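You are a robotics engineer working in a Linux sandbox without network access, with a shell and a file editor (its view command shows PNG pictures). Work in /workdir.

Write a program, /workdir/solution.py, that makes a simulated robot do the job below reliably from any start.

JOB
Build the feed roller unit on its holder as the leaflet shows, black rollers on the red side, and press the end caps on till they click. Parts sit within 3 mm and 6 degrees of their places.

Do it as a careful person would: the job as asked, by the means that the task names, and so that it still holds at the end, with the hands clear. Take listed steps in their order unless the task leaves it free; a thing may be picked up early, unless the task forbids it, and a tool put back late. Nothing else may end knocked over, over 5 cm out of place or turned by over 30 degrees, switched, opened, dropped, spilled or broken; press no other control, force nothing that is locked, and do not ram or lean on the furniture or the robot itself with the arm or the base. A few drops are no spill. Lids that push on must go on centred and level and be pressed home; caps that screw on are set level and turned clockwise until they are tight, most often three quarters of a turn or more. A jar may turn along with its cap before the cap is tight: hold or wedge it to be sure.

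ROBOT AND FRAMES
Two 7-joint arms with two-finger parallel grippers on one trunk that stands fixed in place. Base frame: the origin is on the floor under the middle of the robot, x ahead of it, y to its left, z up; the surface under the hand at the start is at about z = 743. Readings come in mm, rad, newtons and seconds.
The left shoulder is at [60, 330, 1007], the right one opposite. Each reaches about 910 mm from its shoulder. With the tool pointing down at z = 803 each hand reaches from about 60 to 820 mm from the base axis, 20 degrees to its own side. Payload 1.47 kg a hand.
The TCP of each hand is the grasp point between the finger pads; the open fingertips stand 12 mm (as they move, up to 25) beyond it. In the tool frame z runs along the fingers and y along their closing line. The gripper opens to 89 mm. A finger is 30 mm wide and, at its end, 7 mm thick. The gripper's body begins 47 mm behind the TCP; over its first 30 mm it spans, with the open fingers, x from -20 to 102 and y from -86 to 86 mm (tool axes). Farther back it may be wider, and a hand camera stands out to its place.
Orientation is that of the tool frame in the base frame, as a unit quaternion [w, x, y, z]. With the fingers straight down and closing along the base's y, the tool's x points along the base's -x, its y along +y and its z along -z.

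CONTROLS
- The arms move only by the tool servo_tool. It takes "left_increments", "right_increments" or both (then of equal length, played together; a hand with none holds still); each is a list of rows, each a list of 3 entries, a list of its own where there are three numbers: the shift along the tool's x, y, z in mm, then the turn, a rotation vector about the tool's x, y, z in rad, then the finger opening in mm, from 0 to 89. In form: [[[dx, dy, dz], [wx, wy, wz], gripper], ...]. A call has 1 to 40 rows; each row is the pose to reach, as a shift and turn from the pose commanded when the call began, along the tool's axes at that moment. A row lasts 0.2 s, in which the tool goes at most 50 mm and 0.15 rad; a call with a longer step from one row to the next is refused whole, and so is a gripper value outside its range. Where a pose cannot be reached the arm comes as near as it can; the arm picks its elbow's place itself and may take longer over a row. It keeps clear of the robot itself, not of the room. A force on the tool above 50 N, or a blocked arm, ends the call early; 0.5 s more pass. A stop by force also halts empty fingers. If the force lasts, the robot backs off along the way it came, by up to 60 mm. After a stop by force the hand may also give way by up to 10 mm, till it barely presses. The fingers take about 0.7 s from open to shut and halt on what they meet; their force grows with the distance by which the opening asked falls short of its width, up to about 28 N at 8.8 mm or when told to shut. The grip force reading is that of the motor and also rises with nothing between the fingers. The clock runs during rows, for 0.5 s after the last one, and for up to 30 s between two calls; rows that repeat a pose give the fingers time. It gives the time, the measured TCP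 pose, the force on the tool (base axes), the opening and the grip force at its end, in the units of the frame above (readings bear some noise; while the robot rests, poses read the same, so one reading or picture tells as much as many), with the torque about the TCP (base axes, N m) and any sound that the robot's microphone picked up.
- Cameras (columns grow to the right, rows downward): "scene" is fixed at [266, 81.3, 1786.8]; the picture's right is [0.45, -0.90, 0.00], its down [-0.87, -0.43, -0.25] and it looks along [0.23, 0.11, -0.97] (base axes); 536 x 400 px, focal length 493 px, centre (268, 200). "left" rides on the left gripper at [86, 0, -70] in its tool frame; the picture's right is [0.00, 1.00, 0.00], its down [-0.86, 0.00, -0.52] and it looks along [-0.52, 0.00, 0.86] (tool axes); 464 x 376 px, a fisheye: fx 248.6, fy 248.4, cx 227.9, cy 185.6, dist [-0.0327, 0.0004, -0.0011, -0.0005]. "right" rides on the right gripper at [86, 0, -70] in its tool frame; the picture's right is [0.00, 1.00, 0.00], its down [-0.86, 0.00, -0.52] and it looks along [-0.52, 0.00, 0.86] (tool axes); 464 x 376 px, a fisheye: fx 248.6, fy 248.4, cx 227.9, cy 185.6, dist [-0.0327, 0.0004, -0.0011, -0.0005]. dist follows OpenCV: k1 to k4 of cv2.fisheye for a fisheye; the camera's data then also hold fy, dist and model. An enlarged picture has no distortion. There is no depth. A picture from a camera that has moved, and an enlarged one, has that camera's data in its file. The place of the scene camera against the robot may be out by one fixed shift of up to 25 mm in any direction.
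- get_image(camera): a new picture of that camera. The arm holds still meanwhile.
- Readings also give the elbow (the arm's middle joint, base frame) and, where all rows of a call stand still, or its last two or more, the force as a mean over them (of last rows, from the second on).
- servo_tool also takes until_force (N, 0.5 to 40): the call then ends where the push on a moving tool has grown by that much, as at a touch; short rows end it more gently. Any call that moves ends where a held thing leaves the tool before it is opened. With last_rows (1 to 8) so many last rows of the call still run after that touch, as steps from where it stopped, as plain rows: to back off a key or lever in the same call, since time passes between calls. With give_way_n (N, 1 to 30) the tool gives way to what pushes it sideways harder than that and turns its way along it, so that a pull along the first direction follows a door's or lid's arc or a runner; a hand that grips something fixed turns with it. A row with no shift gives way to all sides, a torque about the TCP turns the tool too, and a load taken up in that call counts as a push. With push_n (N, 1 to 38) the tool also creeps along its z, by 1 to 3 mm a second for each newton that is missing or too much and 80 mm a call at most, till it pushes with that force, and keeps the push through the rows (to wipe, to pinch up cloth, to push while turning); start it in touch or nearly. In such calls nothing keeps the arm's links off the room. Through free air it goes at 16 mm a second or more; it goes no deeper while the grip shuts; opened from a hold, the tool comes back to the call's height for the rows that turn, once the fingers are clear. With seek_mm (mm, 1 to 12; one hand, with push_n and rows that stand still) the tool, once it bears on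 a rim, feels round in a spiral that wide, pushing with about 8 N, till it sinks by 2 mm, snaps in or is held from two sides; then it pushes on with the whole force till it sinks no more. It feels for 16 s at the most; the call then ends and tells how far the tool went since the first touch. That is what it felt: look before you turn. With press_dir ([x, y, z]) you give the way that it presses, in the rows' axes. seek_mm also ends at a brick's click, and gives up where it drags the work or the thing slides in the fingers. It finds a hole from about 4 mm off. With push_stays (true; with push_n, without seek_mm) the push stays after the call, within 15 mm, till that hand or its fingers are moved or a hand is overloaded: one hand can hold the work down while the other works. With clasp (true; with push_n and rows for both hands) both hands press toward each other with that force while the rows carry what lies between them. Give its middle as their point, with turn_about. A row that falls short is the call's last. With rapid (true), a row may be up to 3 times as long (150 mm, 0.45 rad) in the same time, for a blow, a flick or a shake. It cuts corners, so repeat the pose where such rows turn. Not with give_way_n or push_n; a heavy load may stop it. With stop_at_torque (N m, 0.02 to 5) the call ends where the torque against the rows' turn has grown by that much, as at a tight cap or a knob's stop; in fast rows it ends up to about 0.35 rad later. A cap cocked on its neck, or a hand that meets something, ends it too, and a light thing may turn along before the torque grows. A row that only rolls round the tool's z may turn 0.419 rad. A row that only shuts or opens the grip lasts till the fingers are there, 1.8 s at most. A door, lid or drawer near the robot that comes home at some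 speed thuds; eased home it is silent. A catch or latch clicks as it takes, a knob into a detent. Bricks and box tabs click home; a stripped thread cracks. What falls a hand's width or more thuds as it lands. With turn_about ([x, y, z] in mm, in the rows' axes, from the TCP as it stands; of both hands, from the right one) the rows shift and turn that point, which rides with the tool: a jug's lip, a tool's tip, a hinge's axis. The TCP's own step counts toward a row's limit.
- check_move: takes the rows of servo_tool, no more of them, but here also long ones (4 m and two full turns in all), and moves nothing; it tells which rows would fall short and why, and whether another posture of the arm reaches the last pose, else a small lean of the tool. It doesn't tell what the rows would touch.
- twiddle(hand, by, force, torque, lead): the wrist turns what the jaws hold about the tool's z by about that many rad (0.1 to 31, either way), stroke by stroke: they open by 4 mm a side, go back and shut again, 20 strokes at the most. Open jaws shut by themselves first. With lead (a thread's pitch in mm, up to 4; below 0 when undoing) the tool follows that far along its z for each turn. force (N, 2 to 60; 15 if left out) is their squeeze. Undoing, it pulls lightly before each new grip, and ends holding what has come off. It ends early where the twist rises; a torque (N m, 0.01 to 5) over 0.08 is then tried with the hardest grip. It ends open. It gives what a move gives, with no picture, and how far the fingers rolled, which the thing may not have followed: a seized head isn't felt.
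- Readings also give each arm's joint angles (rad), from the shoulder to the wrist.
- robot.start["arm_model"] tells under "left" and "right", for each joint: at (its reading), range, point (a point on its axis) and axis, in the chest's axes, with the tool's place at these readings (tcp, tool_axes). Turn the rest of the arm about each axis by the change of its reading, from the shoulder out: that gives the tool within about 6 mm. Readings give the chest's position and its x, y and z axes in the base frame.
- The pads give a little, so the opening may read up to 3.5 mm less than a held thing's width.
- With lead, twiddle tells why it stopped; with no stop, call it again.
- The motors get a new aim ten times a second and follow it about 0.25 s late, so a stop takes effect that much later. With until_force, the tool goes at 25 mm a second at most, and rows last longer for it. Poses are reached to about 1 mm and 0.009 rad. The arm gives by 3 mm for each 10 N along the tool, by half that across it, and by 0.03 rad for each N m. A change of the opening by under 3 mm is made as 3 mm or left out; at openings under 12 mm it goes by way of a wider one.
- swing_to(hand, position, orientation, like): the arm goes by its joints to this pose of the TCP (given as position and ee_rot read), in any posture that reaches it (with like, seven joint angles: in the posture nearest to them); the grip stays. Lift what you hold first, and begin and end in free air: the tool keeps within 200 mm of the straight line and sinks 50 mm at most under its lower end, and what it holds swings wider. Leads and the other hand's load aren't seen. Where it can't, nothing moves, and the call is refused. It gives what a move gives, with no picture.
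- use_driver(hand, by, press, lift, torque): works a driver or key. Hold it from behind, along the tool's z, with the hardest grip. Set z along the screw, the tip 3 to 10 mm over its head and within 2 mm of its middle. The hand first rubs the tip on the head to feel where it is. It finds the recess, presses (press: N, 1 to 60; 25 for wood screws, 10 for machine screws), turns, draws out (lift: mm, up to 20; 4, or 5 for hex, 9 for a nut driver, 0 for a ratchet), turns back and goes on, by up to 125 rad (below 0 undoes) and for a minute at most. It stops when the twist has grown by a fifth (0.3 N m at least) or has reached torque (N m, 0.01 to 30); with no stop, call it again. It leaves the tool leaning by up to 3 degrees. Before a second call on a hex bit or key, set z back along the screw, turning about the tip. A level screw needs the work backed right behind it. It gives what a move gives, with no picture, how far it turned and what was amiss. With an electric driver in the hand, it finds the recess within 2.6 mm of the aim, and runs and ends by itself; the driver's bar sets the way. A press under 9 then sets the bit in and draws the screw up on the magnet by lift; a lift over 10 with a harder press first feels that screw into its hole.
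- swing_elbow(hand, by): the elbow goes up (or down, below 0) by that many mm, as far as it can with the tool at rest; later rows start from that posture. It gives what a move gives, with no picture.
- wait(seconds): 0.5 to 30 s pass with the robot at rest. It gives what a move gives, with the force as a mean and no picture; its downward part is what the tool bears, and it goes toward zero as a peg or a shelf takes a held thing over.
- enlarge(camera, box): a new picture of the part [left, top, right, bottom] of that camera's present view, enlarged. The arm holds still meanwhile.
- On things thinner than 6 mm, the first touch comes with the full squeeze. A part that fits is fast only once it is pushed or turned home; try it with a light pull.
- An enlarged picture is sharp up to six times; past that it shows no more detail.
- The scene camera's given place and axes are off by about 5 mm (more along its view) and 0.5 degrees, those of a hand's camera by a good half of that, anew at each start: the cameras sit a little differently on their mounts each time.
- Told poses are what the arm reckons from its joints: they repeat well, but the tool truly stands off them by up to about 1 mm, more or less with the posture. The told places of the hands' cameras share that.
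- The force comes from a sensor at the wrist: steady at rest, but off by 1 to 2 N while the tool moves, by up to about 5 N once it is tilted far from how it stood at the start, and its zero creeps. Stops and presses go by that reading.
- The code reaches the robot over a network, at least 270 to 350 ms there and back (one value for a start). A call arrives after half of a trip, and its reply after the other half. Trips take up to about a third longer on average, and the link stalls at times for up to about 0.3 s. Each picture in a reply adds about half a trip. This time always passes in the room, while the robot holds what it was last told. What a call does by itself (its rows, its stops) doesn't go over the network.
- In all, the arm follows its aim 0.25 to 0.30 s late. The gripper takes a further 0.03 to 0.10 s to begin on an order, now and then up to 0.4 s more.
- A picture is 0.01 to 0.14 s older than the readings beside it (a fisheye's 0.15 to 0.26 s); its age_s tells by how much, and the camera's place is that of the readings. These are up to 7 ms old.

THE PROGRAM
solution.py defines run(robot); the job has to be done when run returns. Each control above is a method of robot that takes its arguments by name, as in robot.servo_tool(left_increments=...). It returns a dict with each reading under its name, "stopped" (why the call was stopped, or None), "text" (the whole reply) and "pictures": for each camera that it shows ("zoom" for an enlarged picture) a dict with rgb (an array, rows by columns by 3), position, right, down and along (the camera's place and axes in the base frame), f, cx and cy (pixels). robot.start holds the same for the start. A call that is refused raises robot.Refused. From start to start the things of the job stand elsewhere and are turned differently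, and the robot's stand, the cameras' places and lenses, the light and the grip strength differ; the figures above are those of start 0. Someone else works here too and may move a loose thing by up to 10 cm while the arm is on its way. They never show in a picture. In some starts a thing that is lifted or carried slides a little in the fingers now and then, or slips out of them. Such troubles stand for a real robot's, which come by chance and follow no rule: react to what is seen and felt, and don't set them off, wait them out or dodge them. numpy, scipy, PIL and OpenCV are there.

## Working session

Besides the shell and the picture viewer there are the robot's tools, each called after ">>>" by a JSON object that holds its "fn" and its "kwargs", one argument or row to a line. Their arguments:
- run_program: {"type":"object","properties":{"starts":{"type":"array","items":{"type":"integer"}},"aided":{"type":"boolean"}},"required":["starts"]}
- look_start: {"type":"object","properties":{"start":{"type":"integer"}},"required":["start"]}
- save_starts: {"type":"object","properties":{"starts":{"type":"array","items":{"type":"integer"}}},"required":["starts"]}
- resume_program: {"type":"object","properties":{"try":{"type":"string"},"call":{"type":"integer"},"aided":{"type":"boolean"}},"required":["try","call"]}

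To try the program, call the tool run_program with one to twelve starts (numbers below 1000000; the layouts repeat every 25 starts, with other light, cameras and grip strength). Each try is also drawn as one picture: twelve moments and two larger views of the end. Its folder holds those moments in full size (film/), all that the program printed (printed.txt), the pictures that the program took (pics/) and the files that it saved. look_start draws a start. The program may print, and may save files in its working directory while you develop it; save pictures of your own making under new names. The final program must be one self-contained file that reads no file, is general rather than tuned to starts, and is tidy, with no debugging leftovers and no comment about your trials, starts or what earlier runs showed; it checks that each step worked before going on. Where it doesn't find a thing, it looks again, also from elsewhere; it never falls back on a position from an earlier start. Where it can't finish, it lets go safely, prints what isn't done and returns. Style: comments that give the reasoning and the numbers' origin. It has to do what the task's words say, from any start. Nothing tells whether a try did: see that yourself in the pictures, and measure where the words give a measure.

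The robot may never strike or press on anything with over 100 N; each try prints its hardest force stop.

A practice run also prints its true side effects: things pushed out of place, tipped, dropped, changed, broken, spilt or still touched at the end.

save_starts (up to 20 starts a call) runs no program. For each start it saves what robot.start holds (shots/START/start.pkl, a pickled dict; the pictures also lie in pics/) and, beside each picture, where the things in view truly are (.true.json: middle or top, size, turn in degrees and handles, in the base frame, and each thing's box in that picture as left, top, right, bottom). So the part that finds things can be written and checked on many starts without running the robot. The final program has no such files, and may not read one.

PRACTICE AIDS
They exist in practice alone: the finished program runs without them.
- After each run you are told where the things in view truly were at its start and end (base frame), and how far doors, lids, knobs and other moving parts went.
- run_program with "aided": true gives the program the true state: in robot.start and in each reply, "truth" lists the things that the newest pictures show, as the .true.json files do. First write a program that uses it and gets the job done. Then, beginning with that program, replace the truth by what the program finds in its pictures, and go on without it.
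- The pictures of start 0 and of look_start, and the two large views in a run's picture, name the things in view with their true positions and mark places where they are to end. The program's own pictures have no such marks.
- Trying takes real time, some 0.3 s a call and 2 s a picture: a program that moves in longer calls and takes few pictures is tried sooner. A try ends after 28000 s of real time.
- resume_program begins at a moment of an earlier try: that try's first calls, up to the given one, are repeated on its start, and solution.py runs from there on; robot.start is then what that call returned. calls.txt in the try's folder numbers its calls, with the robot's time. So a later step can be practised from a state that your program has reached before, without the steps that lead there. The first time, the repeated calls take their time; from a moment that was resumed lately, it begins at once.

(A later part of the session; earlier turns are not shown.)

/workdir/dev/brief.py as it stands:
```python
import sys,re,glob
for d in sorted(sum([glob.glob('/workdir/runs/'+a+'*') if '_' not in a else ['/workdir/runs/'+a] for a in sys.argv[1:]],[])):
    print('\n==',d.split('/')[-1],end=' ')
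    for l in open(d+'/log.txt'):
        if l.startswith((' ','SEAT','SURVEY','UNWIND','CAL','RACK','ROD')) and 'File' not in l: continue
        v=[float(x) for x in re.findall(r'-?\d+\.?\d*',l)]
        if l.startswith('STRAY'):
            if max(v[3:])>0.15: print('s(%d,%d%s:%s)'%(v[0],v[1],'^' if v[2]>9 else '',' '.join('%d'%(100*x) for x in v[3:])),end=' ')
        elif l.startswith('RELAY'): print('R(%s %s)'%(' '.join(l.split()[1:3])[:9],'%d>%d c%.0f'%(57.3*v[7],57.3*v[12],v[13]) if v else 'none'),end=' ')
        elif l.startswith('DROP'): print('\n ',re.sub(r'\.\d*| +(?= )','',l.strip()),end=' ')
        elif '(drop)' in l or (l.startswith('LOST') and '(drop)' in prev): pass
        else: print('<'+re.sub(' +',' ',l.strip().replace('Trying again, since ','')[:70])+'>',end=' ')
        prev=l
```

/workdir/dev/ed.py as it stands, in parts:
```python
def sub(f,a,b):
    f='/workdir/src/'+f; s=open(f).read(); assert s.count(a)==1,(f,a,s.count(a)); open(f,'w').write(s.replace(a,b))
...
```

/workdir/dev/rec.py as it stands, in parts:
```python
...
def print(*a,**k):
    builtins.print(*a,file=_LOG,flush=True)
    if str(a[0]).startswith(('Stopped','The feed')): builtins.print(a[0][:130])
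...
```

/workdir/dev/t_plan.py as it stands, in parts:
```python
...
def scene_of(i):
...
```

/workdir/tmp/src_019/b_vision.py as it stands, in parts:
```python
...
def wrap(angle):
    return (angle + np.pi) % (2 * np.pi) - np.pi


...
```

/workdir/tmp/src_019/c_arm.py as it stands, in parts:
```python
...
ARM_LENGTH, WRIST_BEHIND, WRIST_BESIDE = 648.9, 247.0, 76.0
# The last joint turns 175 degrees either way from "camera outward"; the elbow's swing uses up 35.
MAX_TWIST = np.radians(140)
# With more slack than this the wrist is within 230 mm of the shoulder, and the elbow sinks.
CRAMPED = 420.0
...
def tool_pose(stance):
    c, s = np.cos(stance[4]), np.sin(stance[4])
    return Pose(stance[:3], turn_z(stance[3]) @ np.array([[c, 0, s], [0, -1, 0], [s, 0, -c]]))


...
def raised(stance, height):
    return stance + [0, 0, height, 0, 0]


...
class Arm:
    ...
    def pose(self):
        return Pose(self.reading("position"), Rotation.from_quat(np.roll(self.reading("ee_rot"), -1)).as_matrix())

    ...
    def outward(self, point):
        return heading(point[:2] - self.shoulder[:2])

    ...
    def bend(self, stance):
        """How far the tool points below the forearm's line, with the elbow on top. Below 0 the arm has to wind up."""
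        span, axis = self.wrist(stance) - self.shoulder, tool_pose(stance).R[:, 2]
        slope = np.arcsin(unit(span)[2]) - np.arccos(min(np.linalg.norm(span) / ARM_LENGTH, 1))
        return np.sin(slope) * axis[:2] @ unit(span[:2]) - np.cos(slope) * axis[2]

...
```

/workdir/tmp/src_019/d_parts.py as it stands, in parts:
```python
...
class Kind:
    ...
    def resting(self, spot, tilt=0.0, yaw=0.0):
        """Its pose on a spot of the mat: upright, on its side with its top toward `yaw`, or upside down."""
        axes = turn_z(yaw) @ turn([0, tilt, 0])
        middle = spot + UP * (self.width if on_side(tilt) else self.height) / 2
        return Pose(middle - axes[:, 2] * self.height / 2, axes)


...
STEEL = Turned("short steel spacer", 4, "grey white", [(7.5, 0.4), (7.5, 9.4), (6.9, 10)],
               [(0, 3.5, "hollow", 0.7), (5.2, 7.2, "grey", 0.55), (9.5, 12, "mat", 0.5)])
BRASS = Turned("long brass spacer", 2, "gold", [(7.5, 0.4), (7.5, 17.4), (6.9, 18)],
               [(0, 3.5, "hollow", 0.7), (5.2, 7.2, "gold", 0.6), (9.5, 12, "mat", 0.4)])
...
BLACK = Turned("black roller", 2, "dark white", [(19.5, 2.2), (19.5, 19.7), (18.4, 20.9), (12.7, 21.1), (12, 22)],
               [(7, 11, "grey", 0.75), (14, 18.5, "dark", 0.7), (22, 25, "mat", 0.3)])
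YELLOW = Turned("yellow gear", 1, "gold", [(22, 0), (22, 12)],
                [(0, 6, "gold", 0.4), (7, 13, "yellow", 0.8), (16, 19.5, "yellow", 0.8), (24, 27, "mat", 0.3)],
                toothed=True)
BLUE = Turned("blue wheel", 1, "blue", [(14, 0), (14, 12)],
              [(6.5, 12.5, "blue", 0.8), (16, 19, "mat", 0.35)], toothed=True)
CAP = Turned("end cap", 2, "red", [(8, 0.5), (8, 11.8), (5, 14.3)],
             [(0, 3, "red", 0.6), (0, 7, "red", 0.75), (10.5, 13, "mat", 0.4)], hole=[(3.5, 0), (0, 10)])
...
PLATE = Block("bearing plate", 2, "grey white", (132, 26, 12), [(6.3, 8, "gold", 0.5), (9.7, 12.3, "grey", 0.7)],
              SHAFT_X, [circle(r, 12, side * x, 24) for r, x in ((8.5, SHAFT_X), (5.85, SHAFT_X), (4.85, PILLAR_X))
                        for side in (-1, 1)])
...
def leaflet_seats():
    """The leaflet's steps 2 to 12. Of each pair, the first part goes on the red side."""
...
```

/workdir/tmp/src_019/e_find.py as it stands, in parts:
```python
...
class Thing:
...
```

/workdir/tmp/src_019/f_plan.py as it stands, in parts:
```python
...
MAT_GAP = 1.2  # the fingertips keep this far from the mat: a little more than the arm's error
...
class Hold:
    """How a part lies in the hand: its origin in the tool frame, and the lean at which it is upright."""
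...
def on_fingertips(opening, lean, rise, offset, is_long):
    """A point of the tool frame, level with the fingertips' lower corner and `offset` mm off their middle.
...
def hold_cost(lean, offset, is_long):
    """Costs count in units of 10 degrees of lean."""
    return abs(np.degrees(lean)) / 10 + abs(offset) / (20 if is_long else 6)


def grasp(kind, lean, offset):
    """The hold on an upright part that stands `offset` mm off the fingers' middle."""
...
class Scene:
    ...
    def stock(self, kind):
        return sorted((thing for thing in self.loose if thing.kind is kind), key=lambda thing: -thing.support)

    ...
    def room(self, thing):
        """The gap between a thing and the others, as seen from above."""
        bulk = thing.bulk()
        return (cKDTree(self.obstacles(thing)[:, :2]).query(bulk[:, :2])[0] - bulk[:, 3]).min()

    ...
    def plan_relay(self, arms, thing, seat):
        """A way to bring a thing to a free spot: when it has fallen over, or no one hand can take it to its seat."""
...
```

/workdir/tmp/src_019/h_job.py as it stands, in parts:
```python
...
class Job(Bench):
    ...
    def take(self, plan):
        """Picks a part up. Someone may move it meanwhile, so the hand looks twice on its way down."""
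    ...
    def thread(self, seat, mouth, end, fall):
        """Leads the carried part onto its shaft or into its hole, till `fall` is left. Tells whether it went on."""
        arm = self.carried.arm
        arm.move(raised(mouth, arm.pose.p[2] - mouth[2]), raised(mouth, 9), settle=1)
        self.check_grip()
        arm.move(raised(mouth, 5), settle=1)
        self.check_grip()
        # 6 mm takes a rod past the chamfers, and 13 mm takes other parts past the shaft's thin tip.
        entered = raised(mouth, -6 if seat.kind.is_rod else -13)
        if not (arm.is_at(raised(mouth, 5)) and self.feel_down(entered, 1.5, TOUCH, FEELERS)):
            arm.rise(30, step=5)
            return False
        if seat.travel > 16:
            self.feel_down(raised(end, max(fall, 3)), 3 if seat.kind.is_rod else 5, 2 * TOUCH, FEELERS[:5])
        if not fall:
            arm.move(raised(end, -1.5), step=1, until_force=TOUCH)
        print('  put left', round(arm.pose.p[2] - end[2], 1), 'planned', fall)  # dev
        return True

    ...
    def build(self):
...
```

```bash
cd /workdir && python3 dev/brief.py 019 | sed 's/<AGAIN step 12[^>]*> //g; s/<the end cap does not go on.> //g' | cut -c1-1500
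```

```text
== 019_start60 R(short ste 0>0 c4) <the right hand was stopped on its way (stopped in row 11 (right hand):> <LOST short steel spacer [571.56 -63.3 184.42]> s(-44,89:37 23 14) <Stopped: a step failed again and again. Not done: step 12: end cap on > 
== 019_start62 R(long bras 0>0 c4) <the right hand was stopped on its way (stopped in row 9 (right hand): > <LOST white roller [ 566.96 -150.58 130.28]> s(-181,97:13 45 73) s(-179,96:10 50 68) R(white rol 56>-33 c2) s(139,179:56 11 15) <Stopped: a step failed again and again. Not done: step 12: end cap on > 
== 019_start63 R(end cap 0>0 c4) <the white roller is not where it was.> s(-194,-28:72 18 16) <the right hand was stopped on its way (stopped in row 4 (right hand): > <LOST white roller [ 587.76 -292.8 91.54]> s(-184,-18:85 14 16) <Stopped: a step failed again and again. Not done: step 12: end cap on > 
== 019_start64 <the short steel spacer is not where it was.> s(5,-67:4 10 18) s(-19,171:34 13 15) <Stopped: a step failed again and again. Not done: step 12: end cap on > 
== 019_start65 R(short ste 6>6 c6) R(blue whee 13>13 c4) <Stopped: a step failed again and again. Not done: step 12: end cap on > 
== 019_start66 <the right hand was stopped on its way (stopped in row 18 (right hand):> <LOST short steel spacer [ 517.2 -103.17 183.73]> s(18,50:41 14 16) R(short ste none) <no hand can get at the short steel spacer.> s(18,49:48 14 14) R(short ste none) <no hand can get at the short steel spacer.> s(18,49:48 12 13) R(short ste none) <no hand can get at the short steel spacer.> s(18,49:47 12 15) R(short ste none) <no hand can get at the short steel spacer.> s(18,49:47 14 15) R(short ste none) <no hand can get at the short steel spacer.> s(18,49:47 17 16) R(short ste none) <no hand can get at the short steel spacer.>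 s(18,49:49 15 14) R(short ste none) <no hand can get at the short steel spacer.> s(18,49:50 16 13) <Stopped: a step failed again and again. Not done: step 8: short steel > 
== 019_start67 <Stopped: a step failed again and again. Not done: step 12: end cap on > 
== 019_start68 <the right hand was stopped on its way (stopped in row 4 (right hand): > <LOST short steel spacer [ 499.19 -208.25 91.96]> s(-199,130:38 16 14) <the left hand was stopped on its way (stopped in row 17 (left hand): t> <LOST yellow gear [564.66 35.09 182.8 ]> s(57,84:92 6 6) <Stopped: a step failed again and again. Not done: step 12: end cap on > 
== 019_start69 R(short ste 0>0 c4) <the right hand was stopped on its way (stopped in row 13 (right hand):> <LOST bearing plate [ 590.11 -114.45 92.56]> s(150,88:82) s(150,88:85) <Stopped: a step failed again and again. Not done: step 12: end cap on > 
== 019_start70 R(black rol 0>0 c4) <the bearing plate slipped out of the fingers.> <LOST bearing plate [442.73 92.3 12.33]> s(146,159:80) s(145,159:80) <LOST end cap [440.77 108.29 93.73]> s(170,180:85 50 40 27) <Stopped: a step failed again and again. Not done: step 12: end cap on > 
== 019_start71 R(short ste 0>0 c4) <the bearing plate is not where it was.> s(254,168:74) s(255,173:79) <Stopped: a step failed again and again. Not done: step 12: end cap on > 
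== 019_start72 R(short ste 0>0 c5) R(end cap 0>0 c3) <Stopped: a step failed again and again. Not done: step 12: end cap on > 
```

```bash
cd /workdir && cat src/f_plan.py; cat dev/load.py; cat dev/t_fall.py
```

```text
# --------------------------------------------------------------------------------------
# Planning
# --------------------------------------------------------------------------------------

LEANS = np.radians([0, 7, 14, 21, 28, 35, 42])
MAT_GAP = 1.2  # the fingertips keep this far from the mat: a little more than the arm's error
AWKWARD = 7.0  # a plan that costs more is not worth it: the part is moved to a free spot first


class Hold:
    """How a part lies in the hand: its origin in the tool frame, and the lean at which it is upright."""

    def __init__(self, kind, origin, lean, cost=0.0):
        self.kind, self.origin, self.lean, self.cost = kind, origin, lean, cost
        self.pose = Pose(origin, tool_pose([0, 0, 0, 0, lean]).R.T)
        self.narrowest = self.width = kind.width

    def stance(self, point, azimuth, tilt=0.0):
        """The stance that has the part at a point, with its top tilted ahead by that much."""
        return stance_for(point, self.origin, azimuth, wrap(self.lean - tilt))

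    def stances(self, pose, holder):
        """A plate or a lying part is held across its width; others from any side, square to the holder among them."""
        kind, tilt = self.kind, pose.tilt()
        if on_side(tilt):
            ends = [(pose.p, pose.R[:, 2])]
            if kind not in (CAP, SHAFT):  # the others are alike at both ends
                ends.append((pose([0, 0, kind.height]), -pose.R[:, 2]))
            return [self.stance(foot, heading(side * axis), side * tilt) for foot, axis in ends for side in (1, -1)]
        count, axes = (2, pose.R) if kind is PLATE else (24, holder.R)
        return [self.stance(pose.p, heading(axes[:, 0]) + 2 * np.pi * i / count, tilt) for i in range(count)]

    def box(self):
        """The held part as one more box of the hand."""
        half = self.kind.length / 2
        corners = self.pose([(x, 0, z) for x in (-half, half) for z in (0, self.kind.height)])
        low, high = corners.min(0), corners.max(0)
        return np.array([low[0], high[0], 0, self.width / 2, low[2], high[2]])


class Pinch(Hold):
    """A hold just to move a fallen part as it lies: at any `skew` to its axis, and `offset` mm off its middle."""

    def __init__(self, kind, tilt, lean, skew, offset):
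        self.narrowest = min(kind.width, kind.height)
        # The part's middle has to lie 2 mm inside the fingertips' edge.
        point = on_fingertips(self.narrowest, lean, axis_depth(kind, tilt) - 2 / np.cos(lean), offset, kind.is_rod)
        stance = stance_for(MAT_GAP * UP, point, skew, lean)
        self.pose = tool_pose(stance).inverse() * kind.resting(np.zeros(3), tilt)
        self.kind, self.origin, self.lean, self.skew = kind, self.pose.p, lean, skew
        end_on = abs(self.pose.R[1, 2])
        across = np.sqrt(max(1 - end_on ** 2, 0))
        self.width = kind.width * across + kind.height * end_on
        self.cost = 5 + hold_cost(lean, offset, kind.is_rod) + 5 * across * end_on

    def stances(self, pose, holder):
        return [self.stance(pose.p, heading(pose.R[:, 1]) - np.pi / 2 + self.skew)]


def on_fingertips(opening, lean, rise, offset, is_long):
    """A point of the tool frame, level with the fingertips' lower corner and `offset` mm off their middle.

    A leaning fingertip's edge slopes, so the point moves toward that corner till the edge is at most `rise` above it.
    """
    side, covered = np.copysign(1, lean), rise / max(abs(np.tan(lean)), 1e-3)
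    along = min(15, covered) + offset if is_long else min(15 + offset, covered)
    return [-15 * side, 0, finger_length(opening)] + side * along * tool_pose([0, 0, 0, 0, lean]).R[0]


def hold_cost(lean, offset, is_long):
    """Costs count in units of 10 degrees of lean."""
    return abs(np.degrees(lean)) / 10 + abs(offset) / (20 if is_long else 6)


def grasp(kind, lean, offset):
    """The hold on an upright part that stands `offset` mm off the fingers' middle."""
    if kind.is_rod:
        point = np.array([offset, 0, finger_length(kind.width) - 12])
    else:
        point = on_fingertips(kind.width, lean, kind.height / 4, offset, kind is PLATE)
    up = tool_pose([0, 0, 0, 0, lean]).R[2]
    return Hold(kind, point - GRIP_HEIGHT[kind] * up, lean, hold_cost(lean, offset, kind is PLATE))


def axis_depth(kind, tilt):
    """How far the fingertips can reach below a fallen part's middle."""
    return (kind.width if on_side(tilt) else kind.height) / 2 - MAT_GAP


def turning_holds(kind, tilt):
    """Holds on a fallen part from which the hand can tilt it a quarter turn toward upright.

    Between leans of -33 and 57 degrees the camera and the hand's back clear the mat by 16 mm. A rod lifts
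    the hand higher, and is turned toward the camera, which must see its foot.
    """
    found = []
    for lean in np.radians([45, 57, 33] if kind.is_rod else [57, -33]):
        # The part's middle lies only 2 to 5 mm inside the fingertips' edge, so that it has not far
        # to drop when, after the turn, their other corner meets the mat.
        depth, slope = axis_depth(kind, tilt), abs(np.sin(lean))
        along = min((depth - 2 * np.cos(lean)) / slope, 15)
        inside = min((depth - along * slope) / np.cos(lean), 5)
        point = np.array([np.copysign(15 - along, -lean), 0, finger_length(kind.width) - inside])
        upright = wrap(lean - np.copysign(tilt, lean))
        axis = tool_pose([0, 0, 0, 0, upright]).R[2]
        height, cost = (GRIP_HEIGHT[kind], 10.0) if kind.is_rod else (kind.height / 2, 0.0)
        found.append(Hold(kind, point - height * axis, upright, cost))
    return found


def relay_holds(thing):
    """Ways to take a thing for a move on the mat, by the tilt that it has when it is set down."""
    kind, leans = thing.kind, np.r_[LEANS, -LEANS[1:5]]
    # By the very edge of the fingers, a part can be taken even from right beside the holder.
    offsets = (0, -20, 20, -40, 40) if kind is PLATE else (0, -6, 6, -9, 9, -12, 12)
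    tilt, skews = round(thing.pose.tilt() * 2 / np.pi) * np.pi / 2, np.radians(np.arange(0, 360, 15))
    if not tilt:
        return {tilt: [grasp(kind, lean, offset) for lean in leans for offset in offsets]}
    if kind.is_rod:
        offsets, skews = np.linspace(-1, 1, 7) * (kind.height / 2 - 15), (0, np.pi)
    pinches = [Pinch(kind, tilt, lean, skew, offset) for lean in leans for skew in skews for offset in offsets]
    return {tilt: pinches} if kind.is_rod else {tilt - np.pi / 2: turning_holds(kind, tilt), tilt: pinches}


class Option:
    """One way to take a part or to leave it. `fall` is how far it slides by itself once let go."""

    def __init__(self, cost, stance=None, opening=None, fall=0.0):
        self.cost, self.stance, self.opening, self.fall = cost, stance, opening, fall


def cheapest(options):
    return min(options, key=lambda option: option.cost, default=Option(np.inf))


def by_cost(options):
    return sorted(options, key=lambda option: option.cost)


class Plan:
    def __init__(self, arm, thing, hold, take, leave):
        self.arm, self.thing, self.hold, self.take, self.leave = arm, thing, hold, take, leave
        self.cost = hold.cost + take.cost + leave.cost


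def strain(arm, stance):
    """The cost of a stance that is twisted, far out, cramped against the shoulder, or bent up at the wrist."""
    twist, slack = abs(wrap(stance[3] - arm.outward(stance))), arm.slack(stance)
    return ((twist / 2.2) ** 4 + max(50 - slack, 0) / 25 + (500 - slack) / 600 + max(slack - CRAMPED, 0) / 15
            + 5 * max(-arm.bend(stance), 0))


def sighting_stance(arm, stance, seat):
    """Above the seat and aside, so that the camera sees past the held part to where it is to go."""
    above = raised(stance, seat.travel + (90 if seat.kind is PILLAR else 30))  # the rollers would hide a pillar
    if not seat.kind.is_rod:
        ahead, aside, _ = turn_z(stance[3]).T
        above[:3] += 35 * np.copysign(1, aside @ (arm.shoulder - stance[:3])) * aside - 40 * ahead
    return above


class Scene:
    """What stands where, and how a hand gets about between it."""

    def __init__(self):
        self.table = 743.0  # as told, to some 10 mm, until the holder has been measured
        self.holder = None
        self.fixed = []  # the holder, the leaflet and what is built
        self.loose = []
        self.failed = []

    def stock(self, kind):
        return sorted((thing for thing in self.loose if thing.kind is kind), key=lambda thing: -thing.support)

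    def is_on_bench(self, point):
        """Rules out the next bench's parts and the holder's bolts, which look like spacers."""
        x, y, _ = np.abs(self.holder.local(point))
        return x < 510 and y < 275 and not (x < 97 and y < 12)

    def is_ours(self, thing, picture):
        """Rules out also the leaflet's drawings, a rod's rims and what is built."""
        if not self.is_on_bench(thing.pose.p) or np.all(np.abs(self.holder.local(thing.pose.p)[:2]) < [75, 40]):
            return False
        top = thing.pose([0, 0, thing.kind.height])
        sight = unit(picture.eye.p - top) if picture else UP
        screens = [other.bulk() for other in self.fixed if other.kind is not HOLDER]
        screens += [other.bulk() for other in self.loose if other.kind.is_rod and thing.kind is STEEL]
        return all((np.linalg.norm(np.cross(b[:, :3] - top, sight), axis=1) - b[:, 3]).min() > 7 for b in screens)

    def hidden(self, points, eye):
        """Which of these points lie behind the holder or a rack."""
        along = points[:, None] + unit(eye - points)[:, None] * np.arange(2, 90, 2)[:, None]
        blocks = [thing for thing in self.fixed + self.loose if thing.kind in (HOLDER, RACK)]
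        sizes = [np.array([b.kind.length / 2, b.kind.width / 2, b.kind.height]) for b in blocks]
        return np.any([(np.abs(b.pose.local(along)) < size).all(2).any(1) for b, size in zip(blocks, sizes)], 0)

    def note(self, seen):
        """Adds a thing, or keeps the better of two views of it. Glare bleaches, so a view with colour is better."""
        for thing in self.loose:
            alike = thing.kind is seen.kind or {thing.kind, seen.kind} in ALIKE_IN_GLARE
            if alike and np.linalg.norm(thing.pose.p - seen.pose.p) < 0.7 * thing.kind.width:
                best = max(thing, seen, key=lambda view: ("gold" in view.kind.colours, view.support))
                thing.kind, thing.pose, thing.support = best.kind, best.pose, best.support
                return
        self.loose.append(seen)

    def grudge(self, stance):
        """The extra cost of a stance that has failed before, so that a new try differs from the last."""
        return sum(2.0 for other in self.failed if np.linalg.norm(other[:3] - stance[:3]) < 2.5
                   and np.abs(wrap(other[3:] - stance[3:])).max() < 0.1)

    def obstacles(self, without=None):
        return np.vstack([np.zeros((0, 4))] + [t.bulk() for t in self.fixed + self.loose if t is not without])

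    def room(self, thing):
        """The gap between a thing and the others, as seen from above."""
        bulk = thing.bulk()
        return (cKDTree(self.obstacles(thing)[:, :2]).query(bulk[:, :2])[0] - bulk[:, 3]).min()

    @staticmethod
    def clearance(arm, stance, boxes, obstacles):
        """The least gap between the obstacles and the hand's boxes or the forearm (65 mm in radius)."""
        if not len(obstacles):
            return np.inf
        wrist = arm.wrist(stance)
        back, offsets = unit(arm.shoulder - wrist), obstacles[:, :3] - wrist
        along = np.clip(offsets @ back, 0, 200)
        gaps = np.linalg.norm(offsets - along[:, None] * back, axis=1) - 65
        near = np.linalg.norm(obstacles[:, :2] - stance[:2], axis=1) < 260
        points = tool_pose(stance).local(obstacles[near, :3])[:, None]
        points[..., 1] = np.abs(points[..., 1])
        outside = np.maximum(np.maximum(boxes[:, 0::2] - points, points - boxes[:, 1::2]), 0)
        gaps[near] = np.minimum(gaps[near], np.linalg.norm(outside, axis=2).min(1, initial=np.inf))
        return (gaps - obstacles[:, 3]).min()

    def clears_mat(self, stance):
        """Whether the hand behind the fingers stays 8 mm over the mat, or over the fingertips that meet it first."""
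        boxes, up = hand_boxes(16, 16), tool_pose(stance).R[2]
        lows = stance[2] + np.minimum(boxes[:, 0::2] * up, boxes[:, 1::2] * up).sum(1)
        return lows[2:].min() > min(self.table, lows[0]) + 8

    def at_mat(self, arm, hold, pose, obstacles):
        """The best way for a hand to get at a part with that pose on the mat or in its rack."""
        options, width, lift = [], hold.width, 60 if hold.kind.is_rod else 30
        for stance in hold.stances(pose, self.holder):
            if self.clears_mat(stance) and arm.reaches(stance, 6) and arm.reaches(raised(stance, lift), 4):
                for play in (22, 10):
                    gap = self.clearance(arm, stance, hand_boxes(width, width + play), obstacles)
                    if gap > 0.8:
                        cost = strain(arm, stance) + self.grudge(stance) + 12 / min(gap, 20) - 0.6 + (22 - play) / 12
                        options.append(Option(cost, stance, width + play))
                    if gap > 20:
                        break
        return cheapest(options)

    def at_seat(self, arm, hold, seat, obstacles):
        """The best way to bring a part to its seat: as far down as the hand can follow it."""
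        pose, width, options = seat.pose(arm.holder), hold.kind.width, []
        obstacles = obstacles[obstacles[:, 2] > pose.p[2] + 1]
        boxes = hand_boxes(width, width + 8)
        boxes[:5, 2] = max(width / 2, 11)  # a shaft that runs through the part clears the fingers' insides
        for stance in hold.stances(pose, self.holder):
            if not (arm.reaches(stance) and arm.reaches(raised(stance, seat.travel + 20), 10)
                    and arm.slack(sighting_stance(arm, stance, seat)) > 0):
                continue
            # Rods have to be led all the way; other parts till they are well on the shaft.
            for fall in np.arange(0, 1 if hold.kind.is_rod else max(seat.travel - hold.kind.height - 12, 1), 4):
                gap = self.clearance(arm, raised(stance, fall), boxes, obstacles)
                if gap > 4:
                    cost = strain(arm, raised(stance, seat.travel)) + self.grudge(stance) + fall / 20 + 3 / min(gap, 8)
                    options.append(Option(cost, stance, width + 8, fall))
                    break
        return cheapest(options)

    def plan(self, arms, things, seat):
        """The cheapest way for one hand to bring one of these things to the seat."""
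        best, everything, things = Option(np.inf), self.obstacles(), [thing for thing in things if not thing.propped]
        others = [self.obstacles(thing) for thing in things]
        offsets = (0, -6, 6) if seat.kind is PILLAR else (0,)
        ways = [grasp(seat.kind, lean, offset) for lean in LEANS for offset in offsets]
        # A rod hardly stands on its own, so a fallen one goes straight from the mat into its hole.
        for hold in by_cost(ways + turning_holds(seat.kind, np.pi / 2) if seat.kind.is_rod else ways):
            for arm in arms:
                if things and hold.cost + 0.5 < best.cost:
                    take, thing = min(((self.at_mat(arm, hold, t.pose, o), t) for t, o in zip(things, others)),
                                      key=lambda pair: pair[0].cost)
                    if hold.cost + take.cost < best.cost:
                        best = cheapest([best, Plan(arm, thing, hold, take, self.at_seat(arm, hold, seat, everything))])
        return best

    def awkward(self, arms, seats):
        """Rehearses the build and gives the things that no hand could fetch well when their turn comes."""
        trial, things = copy(self), []
        for seat in seats:
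            stock = [thing for thing in trial.loose if thing.kind is seat.kind]
            if stock:
                plan = trial.plan(arms, stock, seat)
                used = plan.thing if np.isfinite(plan.cost) else stock[0]
                things += [used] * int(plan.cost > AWKWARD and not seat.kind.is_rod)
                trial.loose = [thing for thing in trial.loose if thing is not used]
            trial.fixed = trial.fixed + [Thing(seat.kind, seat.pose(self.holder))]
        return things

    def free_spots(self, kind, tilt=0.0):
        """Some poses on the mat with room around them, those that both arms reach well first.

        They keep 80 mm from the table's front edge, in case the part rolls.
        """
        obstacles, spots = cKDTree(self.obstacles()[:, :2]), []
        for x in np.arange(-300, 301, 20):
            for y in np.arange(-100, 181, 20):
                for quarter in range(4 if on_side(tilt) else 1):
                    pose = self.holder * kind.resting([x, y, -HOLDER_HEIGHT], tilt, quarter * np.pi / 2)
                    room = obstacles.query(pose(kind.bulk[:, :3])[:, :2])[0].min()
                    if room > 25:
                        spots.append((np.hypot(pose.p[0] - 500, pose.p[1]) - 5 * min(room, 60), pose))
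        return [pose for _, pose in sorted(spots, key=lambda spot: spot[0])][:400 if on_side(tilt) else 100:5]

    def plan_relay(self, arms, thing, seat):
        """A way to bring a thing to a free spot: when it has fallen over, or no one hand can take it to its seat."""
        best, kind, obstacles = Option(np.inf), thing.kind, self.obstacles(thing)
        for tilt, ways in relay_holds(thing).items():
            spots = self.free_spots(kind, tilt)
            if tilt:  # it has yet to be turned from there
                turners = [(arm, hold) for arm in arms for hold in turning_holds(kind, tilt)
                           if not kind.is_rod or np.isfinite(self.at_seat(arm, hold, seat, obstacles).cost)]
                spots = [spot for spot in spots if any(self.at_mat(*t, spot, obstacles).cost < 2 for t in turners)]
            for hold in by_cost(ways):
                for arm in arms:
                    take = self.at_mat(arm, hold, thing.pose, obstacles) if hold.cost + 0.5 < best.cost else best
                    if hold.cost + take.cost < best.cost:
                        leaves = (self.at_mat(arm, hold, spot, obstacles) for spot in spots)
                        leave = next((option for option in leaves if option.cost < 2), Option(np.inf))
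                        best = cheapest([best, Plan(arm, thing, hold, take, leave)])
        return best

    def route(self, arm, start, goal, boxes):
        """Up, across and down, as low as keeps 25 mm from everything."""
        obstacles, routes = self.obstacles(), []
        lowest = max(start[2], goal[2])
        for height in np.arange(lowest, max(self.table + 400, lowest + 1), 20):
            up, over = raised(start, height - start[2]), raised(goal, height - goal[2])
            gap = min(self.clearance(arm, s, boxes, obstacles) for s in arm.path([up, over], 20))
            # Straight up from where a hand may stand is free, unless the arm's reach bends the way.
            for end, top in ((start, up), (goal, over)):
                bent = [s for s in arm.path([end, top], 20) if np.linalg.norm(s[:2] - end[:2]) > 3]
                gap = min([gap] + [3 * self.clearance(arm, s, boxes, obstacles) for s in bent])
            routes.append((gap, [up, over, goal]))
            if gap >= 25:
                break
        return max(routes, key=lambda route: route[0])[1]

    def low_route(self, arm, start, goal, boxes):
        """A route that climbs to a high goal late: a part that slips out from up there may bounce off the table."""
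        halts = np.linspace(start, goal, 9)[1:]
        halts[:, 2], halts[:, 4] = start[2] + 20, start[4]
        up, over, _ = max((self.route(arm, start, halt, boxes) for halt in halts),
                          key=lambda leg: np.linalg.norm(leg[1][:2] - start[:2]) * (goal[2] - leg[1][2]))
        if over[2] > goal[2] - 30:
            return self.route(arm, start, goal, boxes)
        return [up, over] + self.route(arm, over, goal, boxes)
import os; os.environ["OPENBLAS_NUM_THREADS"]="1"
import glob,sys,pickle,json
sys.path.insert(0,'/workdir/dev')
from mont import mont
for _f in sorted(glob.glob('/workdir/src/*.py')): exec(compile(open(_f).read(),_f,'exec'))
np.set_printoptions(precision=2,suppress=True,linewidth=170)
def overlay(pic,items,edges=False,k=1):
    im=cv2.resize(pic.rgb,None,fx=k,fy=k,interpolation=cv2.INTER_CUBIC)
    if edges:
        for x,y in (pic.edges[0]+.5)*k-.5: im[int(np.clip(round(y),0,im.shape[0]-1)),int(np.clip(round(x),0,im.shape[1]-1))]=(0,255,255)
    for shape,pose in items:
        o=shape(pose.local(pic.eye.p)); px,n=pic.draw(o,pose); _,g=pic.pair(px,n,1.2)
        for (x,y),gg in zip((px+.5)*k-.5,g): cv2.circle(im,(int(round(x)),int(round(y))),1,(0,255,0) if gg else (255,0,255),-1)
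    return im
def loadrun(name):
    d=f'/workdir/runs/{name}'
    L=pickle.load(open(d+'/log.pkl','rb'))
    files=sorted([f for f in glob.glob(d+'/pics/*.png') if '/000_' not in f],key=lambda f:int(f.split('/')[-1].split('_')[0]))
    assert len(files)>=len(L['rec']),(len(files),len(L['rec']))
    for r,f in zip(L['rec'],files[len(files)-len(L['rec']):]): r['file']=f; r['arms']=L['arms']
    return L
def pic(r):
    a=r['arms'].get(r['hand'])
    return Picture(dict(r['pic'],rgb=cv2.imread(r['file'])[:,:,::-1].copy()),Pose(a[0],a[1]) if a else None)
def holder_of(r):
    a=r['arms'][r['hand']]; return Pose(a[2],a[3])
def toolpose(r):
    h=r['hand']; return Pose(r['read'][h+'_position'],Rotation.from_quat(np.roll(r['read'][h+'_ee_rot'],-1)).as_matrix())
def shown(r,k=1):
    im=cv2.imread(r['file'])[:,:,::-1].copy()
    for px,g,*_ in r.get('show',[]):
        for (x,y),gg in zip(px,g): cv2.circle(im,(int(round(x)),int(round(y))),2,(0,255,0) if gg else (255,0,255),-1)
    return im
def sheet(name,pred,cols=6,size=300,path='/workdir/tmp/a.png',raw=False,sl=slice(None)):
    R=[r for r in loadrun(name)['rec'] if (pred(r) if callable(pred) else r['tag'].startswith(pred))][sl]
    mont([pic(r).rgb if raw else shown(r) for r in R],path,cols,size,['%d %s'%(r['n'],r['tag'][:24]) for r in R])
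from t_plan import *
rng=np.random.default_rng(int(sys.argv[1])); bad=0; T=[]
for n in range(int(sys.argv[2])):
    i=rng.integers(25); S,arms=scene_of(i)
    k=[STEEL,BRASS,CAP,CAP,SHAFT,PILLAR,BLACK,YELLOW][n%8]; tilt=np.pi if n%8==3 else np.pi/2
    seats=leaflet_seats(); j=rng.choice([j for j,s in enumerate(seats) if s.kind is k]); seat=seats[j]
    S.fixed+=[Thing(s.kind,s.pose(S.holder)) for s in seats[:j]]
    for s in seats[:j+1]:
        if S.stock(s.kind): S.loose.remove(S.stock(s.kind)[0])
    O=S.obstacles(); ob=cKDTree(O[:,:2]); near=rng.random()<0.7
    while True:
        xy=[rng.uniform(-250,250),rng.uniform(-140,200)]
        t=Thing(k,S.holder*k.resting([*xy,-26],tilt,rng.uniform(0,6.28))); b=t.bulk()
        g=(ob.query(b[:,:2])[0]-b[:,3]).min()
        inside=any((np.abs(o.pose.local(b[:,:3])[:,:2])<[o.kind.length/2,o.kind.width/2]).all(1).any() for o in S.fixed+S.loose if o.kind is not LEAFLET)
        if not inside and (1<g<4 if near else g>4): break
    S.loose.append(t); t0=time.time(); out=[]; ok=False
    d=lambda s:'%d/%d'%(np.degrees(wrap(s[3]-r.arm.outward(s))),np.degrees(s[4]))
    for j in range(5):
        if t.stands: ok=True; break
        if k.is_rod:
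            r=S.plan(arms,[t],seat)
            if r.cost<20: out.append('SEAT %s %s>%s %.1f'%(r.arm.side[0],d(r.take.stance),d(r.leave.stance),r.cost)); ok=True; break
        r=S.plan_relay(arms,t,seat)
        if not np.isfinite(r.cost): out.append('NONE'); break
        out.append('%s %s>%s %.1f'%(r.arm.side[0],d(r.take.stance),d(r.leave.stance),r.cost)+(' k%d'%np.degrees(r.hold.skew) if isinstance(r.hold,Pinch) else ''))
        t.pose=tool_pose(r.leave.stance)*r.hold.pose
    bad+=not ok; T.append(time.time()-t0)
    if not ok or '-v' in sys.argv: print(i,seat.name[5:20],np.round(xy),'gap %.0f yaw %d'%(g,np.degrees(heading(S.holder.R.T@t.pose.R[:,2]))),'%.0fs'%T[-1],' ; '.join(out),flush=True)
print('bad',bad,'max time %.0f mean %.1f'%(max(T),np.mean(T)))
```

View /workdir/runs/019_start66/film.png

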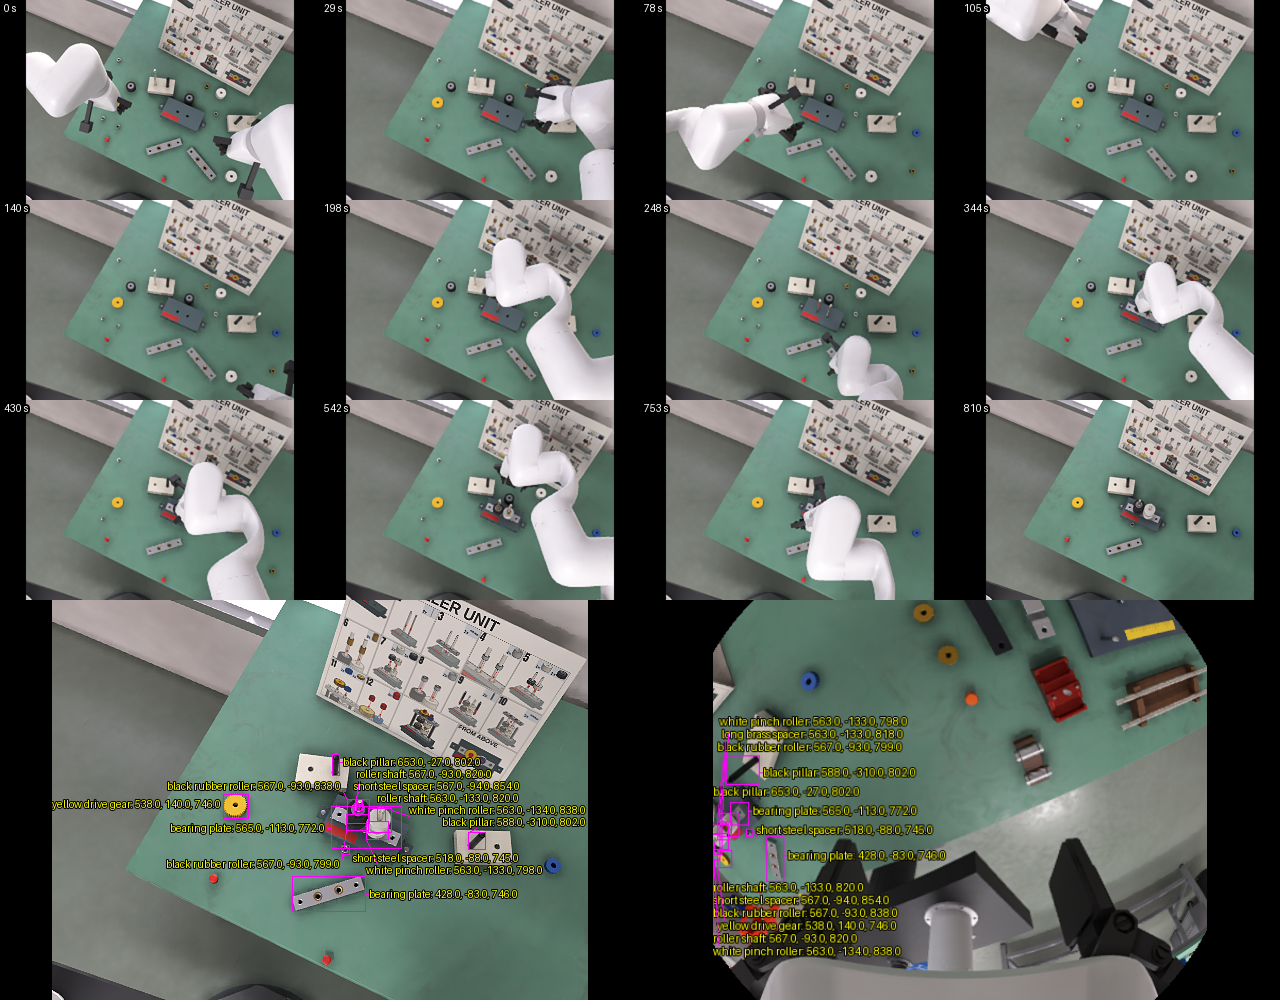

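```bash
cd /workdir/dev && cat ed.py t_plan.py && python3 - <<'E'
from ed import *
sub('h_job.py','''        # 6 mm takes a rod past the chamfers, and 13 mm takes other parts past the shaft's thin tip.
        entered = raised(mouth, -6 if seat.kind.is_rod else -13)''','''        # 6 mm takes a rod or a cap past the chamfers, and 13 mm takes other parts past the shaft's thin tip.
        entered = raised(mouth, -6 if seat.kind.is_rod or seat.kind is CAP else -13)''')
E
cat > t_wall.py <<'E'
from t_plan import *
rng=np.random.default_rng(int(sys.argv[1])); bad=0; T=[]; N=int(sys.argv[2])
for n in range(N):
    i=rng.integers(25); S,arms=scene_of(i)
    k=[STEEL,BRASS,CAP,STEEL,BLUE,BLACK,YELLOW,STEEL][n%8]
    seats=leaflet_seats(); j=rng.choice([j for j,s in enumerate(seats) if s.kind is k]); seat=seats[j]
    S.fixed+=[Thing(s.kind,s.pose(S.holder)) for s in seats[:j]]
    for s in seats[:j+1]:
        if S.stock(s.kind): S.loose.remove(S.stock(s.kind)[0])
    for _ in range(100):
        g=rng.uniform(0.3,5); xy=[rng.uniform(-75,75),rng.choice([-1,1,1])*(40+k.width/2+g)]
        t=Thing(k,S.holder*k.resting([*xy,-26]))
        if S.room(t)>0.3 and all(np.linalg.norm((o.pose.p-t.pose.p)[:2])>o.kind.length/2+k.width/2 for o in S.loose): break
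    S.loose.append(t); t0=time.time()
    d=lambda s:'%d/%d'%(np.degrees(wrap(s[3]-r.arm.outward(s))),np.degrees(s[4]))
    r=S.plan_relay(arms,t,seat); ok=np.isfinite(r.cost)
    bad+=not ok; T.append(time.time()-t0)
    if not ok or '-v' in sys.argv: print(i,seat.name[5:20],np.round(xy),'gap %.1f'%g,'%.0fs'%T[-1],'%s %s %.1f'%(r.arm.side[0],d(r.take.stance),r.cost) if ok else 'NONE',flush=True)
print('bad',bad,'of',N,'max time %.0f mean %.1f'%(max(T),np.mean(T)))
E
(timeout 550 python3 t_wall.py 1 48 > ../tmp/w1.txt 2>&1 & timeout 550 python3 t_wall.py 2 48 > ../tmp/w2.txt 2>&1; wait); cat ../tmp/w1.txt ../tmp/w2.txt
```

```text
def sub(f,a,b):
    f='/workdir/src/'+f; s=open(f).read(); assert s.count(a)==1,(f,a,s.count(a)); open(f,'w').write(s.replace(a,b))
def between(f,a,b,new):
    """replace from a up to (not including) b"""
    f='/workdir/src/'+f; s=open(f).read(); assert s.count(a)==1,(f,a,s.count(a)); i=s.index(a); j=s.index(b,i+len(a)) if b else len(s); open(f,'w').write(s[:i]+new+s[j:])
from load import *
import time
class FakeArm(Arm):
    def __init__(s,side,H): s.side=side; s.sign=1 if side=='left' else -1; s.shoulder=np.array([60,330*s.sign,1007.]); s.holder=H
def scene_of(i):
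    s=pickle.load(open(f'/workdir/shots/{i}/start.pkl','rb'))
    T=json.load(open(f'/workdir/shots/{i}/pics/000_scene.true.json'))['things']
    tz=T[2]['foot_top_z'][0]
    a=pickle.load(open('/workdir/dev/scenes.pkl','rb'))[i]; H=Pose(a[0],a[1])
    S=Scene(); S.table=tz; S.holder=H
    S.fixed=[Thing(HOLDER,H.moved(-26*UP)),Thing(LEAFLET,Pose(a[2],a[3]))]
    for t in T:
        k=[k for k in ON_THE_MAT+(SHAFT,PILLAR) if all(w in t['name'] for w in k.name.split())][0]
        S.loose.append(Thing(k,Pose([*t['centre'][:2],t['foot_top_z'][0]],turn_z(np.radians(t['yaw'])))))
    for a,b in ((0,1),(9,10)):
        d=S.loose[a].pose.p-S.loose[b].pose.p
        S.loose.append(Thing(RACK,Pose((S.loose[a].pose.p+S.loose[b].pose.p)/2-12*UP,turn_z(heading(d)))))
    return S,[FakeArm('left',H),FakeArm('right',H)]
if __name__=='__main__':
  for i in map(int,sys.argv[1:]):
    S,arms=scene_of(i); t0=time.time(); out=[]
    for t in S.awkward(arms,leaflet_seats()):
        r=S.plan_relay(arms,t,None); out.append('[%s %s %.1f'%(t.kind.name[:5],S.holder.local(t.pose.p)[:2].round(),r.cost))
        if np.isfinite(r.cost):
            t.pose=tool_pose(r.leave.stance)*r.hold.pose; out[-1]+=' %s%d x%.0f]'%(r.arm.side[0],round(np.degrees(r.hold.lean)),r.hold.origin[0])
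    for seat in leaflet_seats():
        th=[t for t in S.loose if t.kind is seat.kind]
        if th:
            p=S.plan(arms,th,seat)
            if np.isfinite(p.cost):
                out.append('%s%d/%d%s'%(p.arm.side[0],round(np.degrees(p.hold.lean)),p.leave.fall,'(%.0f)'%p.cost if p.cost>6 else '')); S.loose.remove(p.thing)
            else:
                r=S.plan_relay(arms,th[0],seat); out.append('RELAY %s %.1f'%(seat.kind.name[-6:],r.cost)); S.loose.remove(th[0])
        S.fixed.append(Thing(seat.kind,seat.pose(S.holder)))
    print(i,'%.0fs'%(time.time()-t0),' '.join(out),flush=True)
11 8: short steel  [-7. 49.] gap 1.7 5s NONE
7 8: short steel  [-51. -49.] gap 1.6 4s NONE
24 4: short steel  [19. 48.] gap 0.8 6s NONE
11 8: short steel  [14. 52.] gap 4.3 5s NONE
15 6: long brass s [ 22. -48.] gap 0.3 2s NONE
17 8: short steel  [70. 52.] gap 4.1 5s NONE
1 8: short steel  [40. 49.] gap 1.5 7s NONE
0 8: short steel  [-10.  51.] gap 3.4 7s NONE
3 4: short steel  [25. 50.] gap 2.3 5s NONE
3 4: short steel  [-32. -49.] gap 1.3 5s NONE
7 11: blue wheel  [ 12. -56.] gap 1.8 4s NONE
8 8: short steel  [-2. 48.] gap 0.7 6s NONE
18 8: short steel  [-40. -50.] gap 2.1 5s NONE
5 4: short steel  [-72.  50.] gap 2.7 4s NONE
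bad 14 of 48 max time 9 mean 5.2
22 12: end cap on  [ 24. -50.] gap 1.6 6s NONE
2 4: short steel  [ 58. -49.] gap 1.2 2s NONE
13 8: short steel  [22. 52.] gap 4.3 7s NONE
2 12: end cap on  [  3. -50.] gap 1.9 4s NONE
5 4: short steel  [ 30. -48.] gap 0.5 4s NONE
4 4: short steel  [ -2. -50.] gap 2.4 3s NONE
13 12: end cap on  [28. 49.] gap 1.4 7s NONE
7 4: short steel  [-20. -50.] gap 2.1 4s NONE
2 12: end cap on  [ 55. -53.] gap 4.5 3s NONE
23 11: blue wheel  [ 18. -55.] gap 1.5 5s NONE
20 8: short steel  [-36. -49.] gap 1.3 5s NONE
3 12: end cap on  [21. 49.] gap 1.4 7s NONE
9 11: yellow gear [69. 65.] gap 3.0 7s NONE
bad 13 of 48 max time 8 mean 4.6
```

```bash
cd /workdir/dev && python3 - <<'E'
from ed import *
sub('c_arm.py','''# The last joint turns 175 degrees either way from "camera outward"; the elbow's swing uses up 35.
MAX_TWIST = np.radians(140)''','''# The last joint turns 175 degrees either way from "camera outward"; the elbow's swing uses up 10 to 35.
EASY_TWIST, MAX_TWIST = np.radians([140, 165])''')
sub('f_plan.py','''    return ((twist / 2.2) ** 4 + max(50 - slack, 0) / 25 + (500 - slack) / 600 + max(slack - CRAMPED, 0) / 15
            + 5 * max(-arm.bend(stance), 0))''','''    return ((twist / 2.2) ** 4 + 5 * (twist > EASY_TWIST) + max(50 - slack, 0) / 25 + (500 - slack) / 600
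            + max(slack - CRAMPED, 0) / 15 + 5 * max(-arm.bend(stance), 0))''')
sub('f_plan.py','''def axis_depth(kind, tilt):''','''def shallow_grasp(kind, lean, offset):
    """A hold by the top third of an upright part: from beside the holder, the hand can then lean off the build."""
    point = on_fingertips(kind.width, lean, kind.height * 2 / 3 - MAT_GAP, offset, kind is PLATE)
    up = tool_pose([0, 0, 0, 0, lean]).R[2]
    return Hold(kind, point - MAT_GAP * up, lean, 8 + hold_cost(lean, offset, kind is PLATE))


def axis_depth(kind, tilt):''')
sub('f_plan.py','''        return {tilt: [grasp(kind, lean, offset) for lean in leans for offset in offsets]}''','''        return {tilt: [grasp(kind, lean, offset) for lean in leans for offset in offsets]
                + [shallow_grasp(kind, lean / 2, offset) for lean in leans for offset in offsets]}''')
E
(timeout 550 python3 t_wall.py 1 48 > ../tmp/w1.txt 2>&1 & timeout 550 python3 t_wall.py 2 48 > ../tmp/w2.txt 2>&1; wait); cat ../tmp/w1.txt ../tmp/w2.txt
```

```text
15 6: long brass s [ 22. -48.] gap 0.3 5s NONE
7 11: blue wheel  [ 12. -56.] gap 1.8 9s NONE
18 8: short steel  [-40. -50.] gap 2.1 12s NONE
5 4: short steel  [-72.  50.] gap 2.7 9s NONE
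bad 4 of 48 max time 18 mean 8.1
22 12: end cap on  [ 24. -50.] gap 1.6 13s NONE
2 12: end cap on  [  3. -50.] gap 1.9 8s NONE
7 4: short steel  [-20. -50.] gap 2.1 9s NONE
2 12: end cap on  [ 55. -53.] gap 4.5 6s NONE
bad 4 of 48 max time 17 mean 7.3
```

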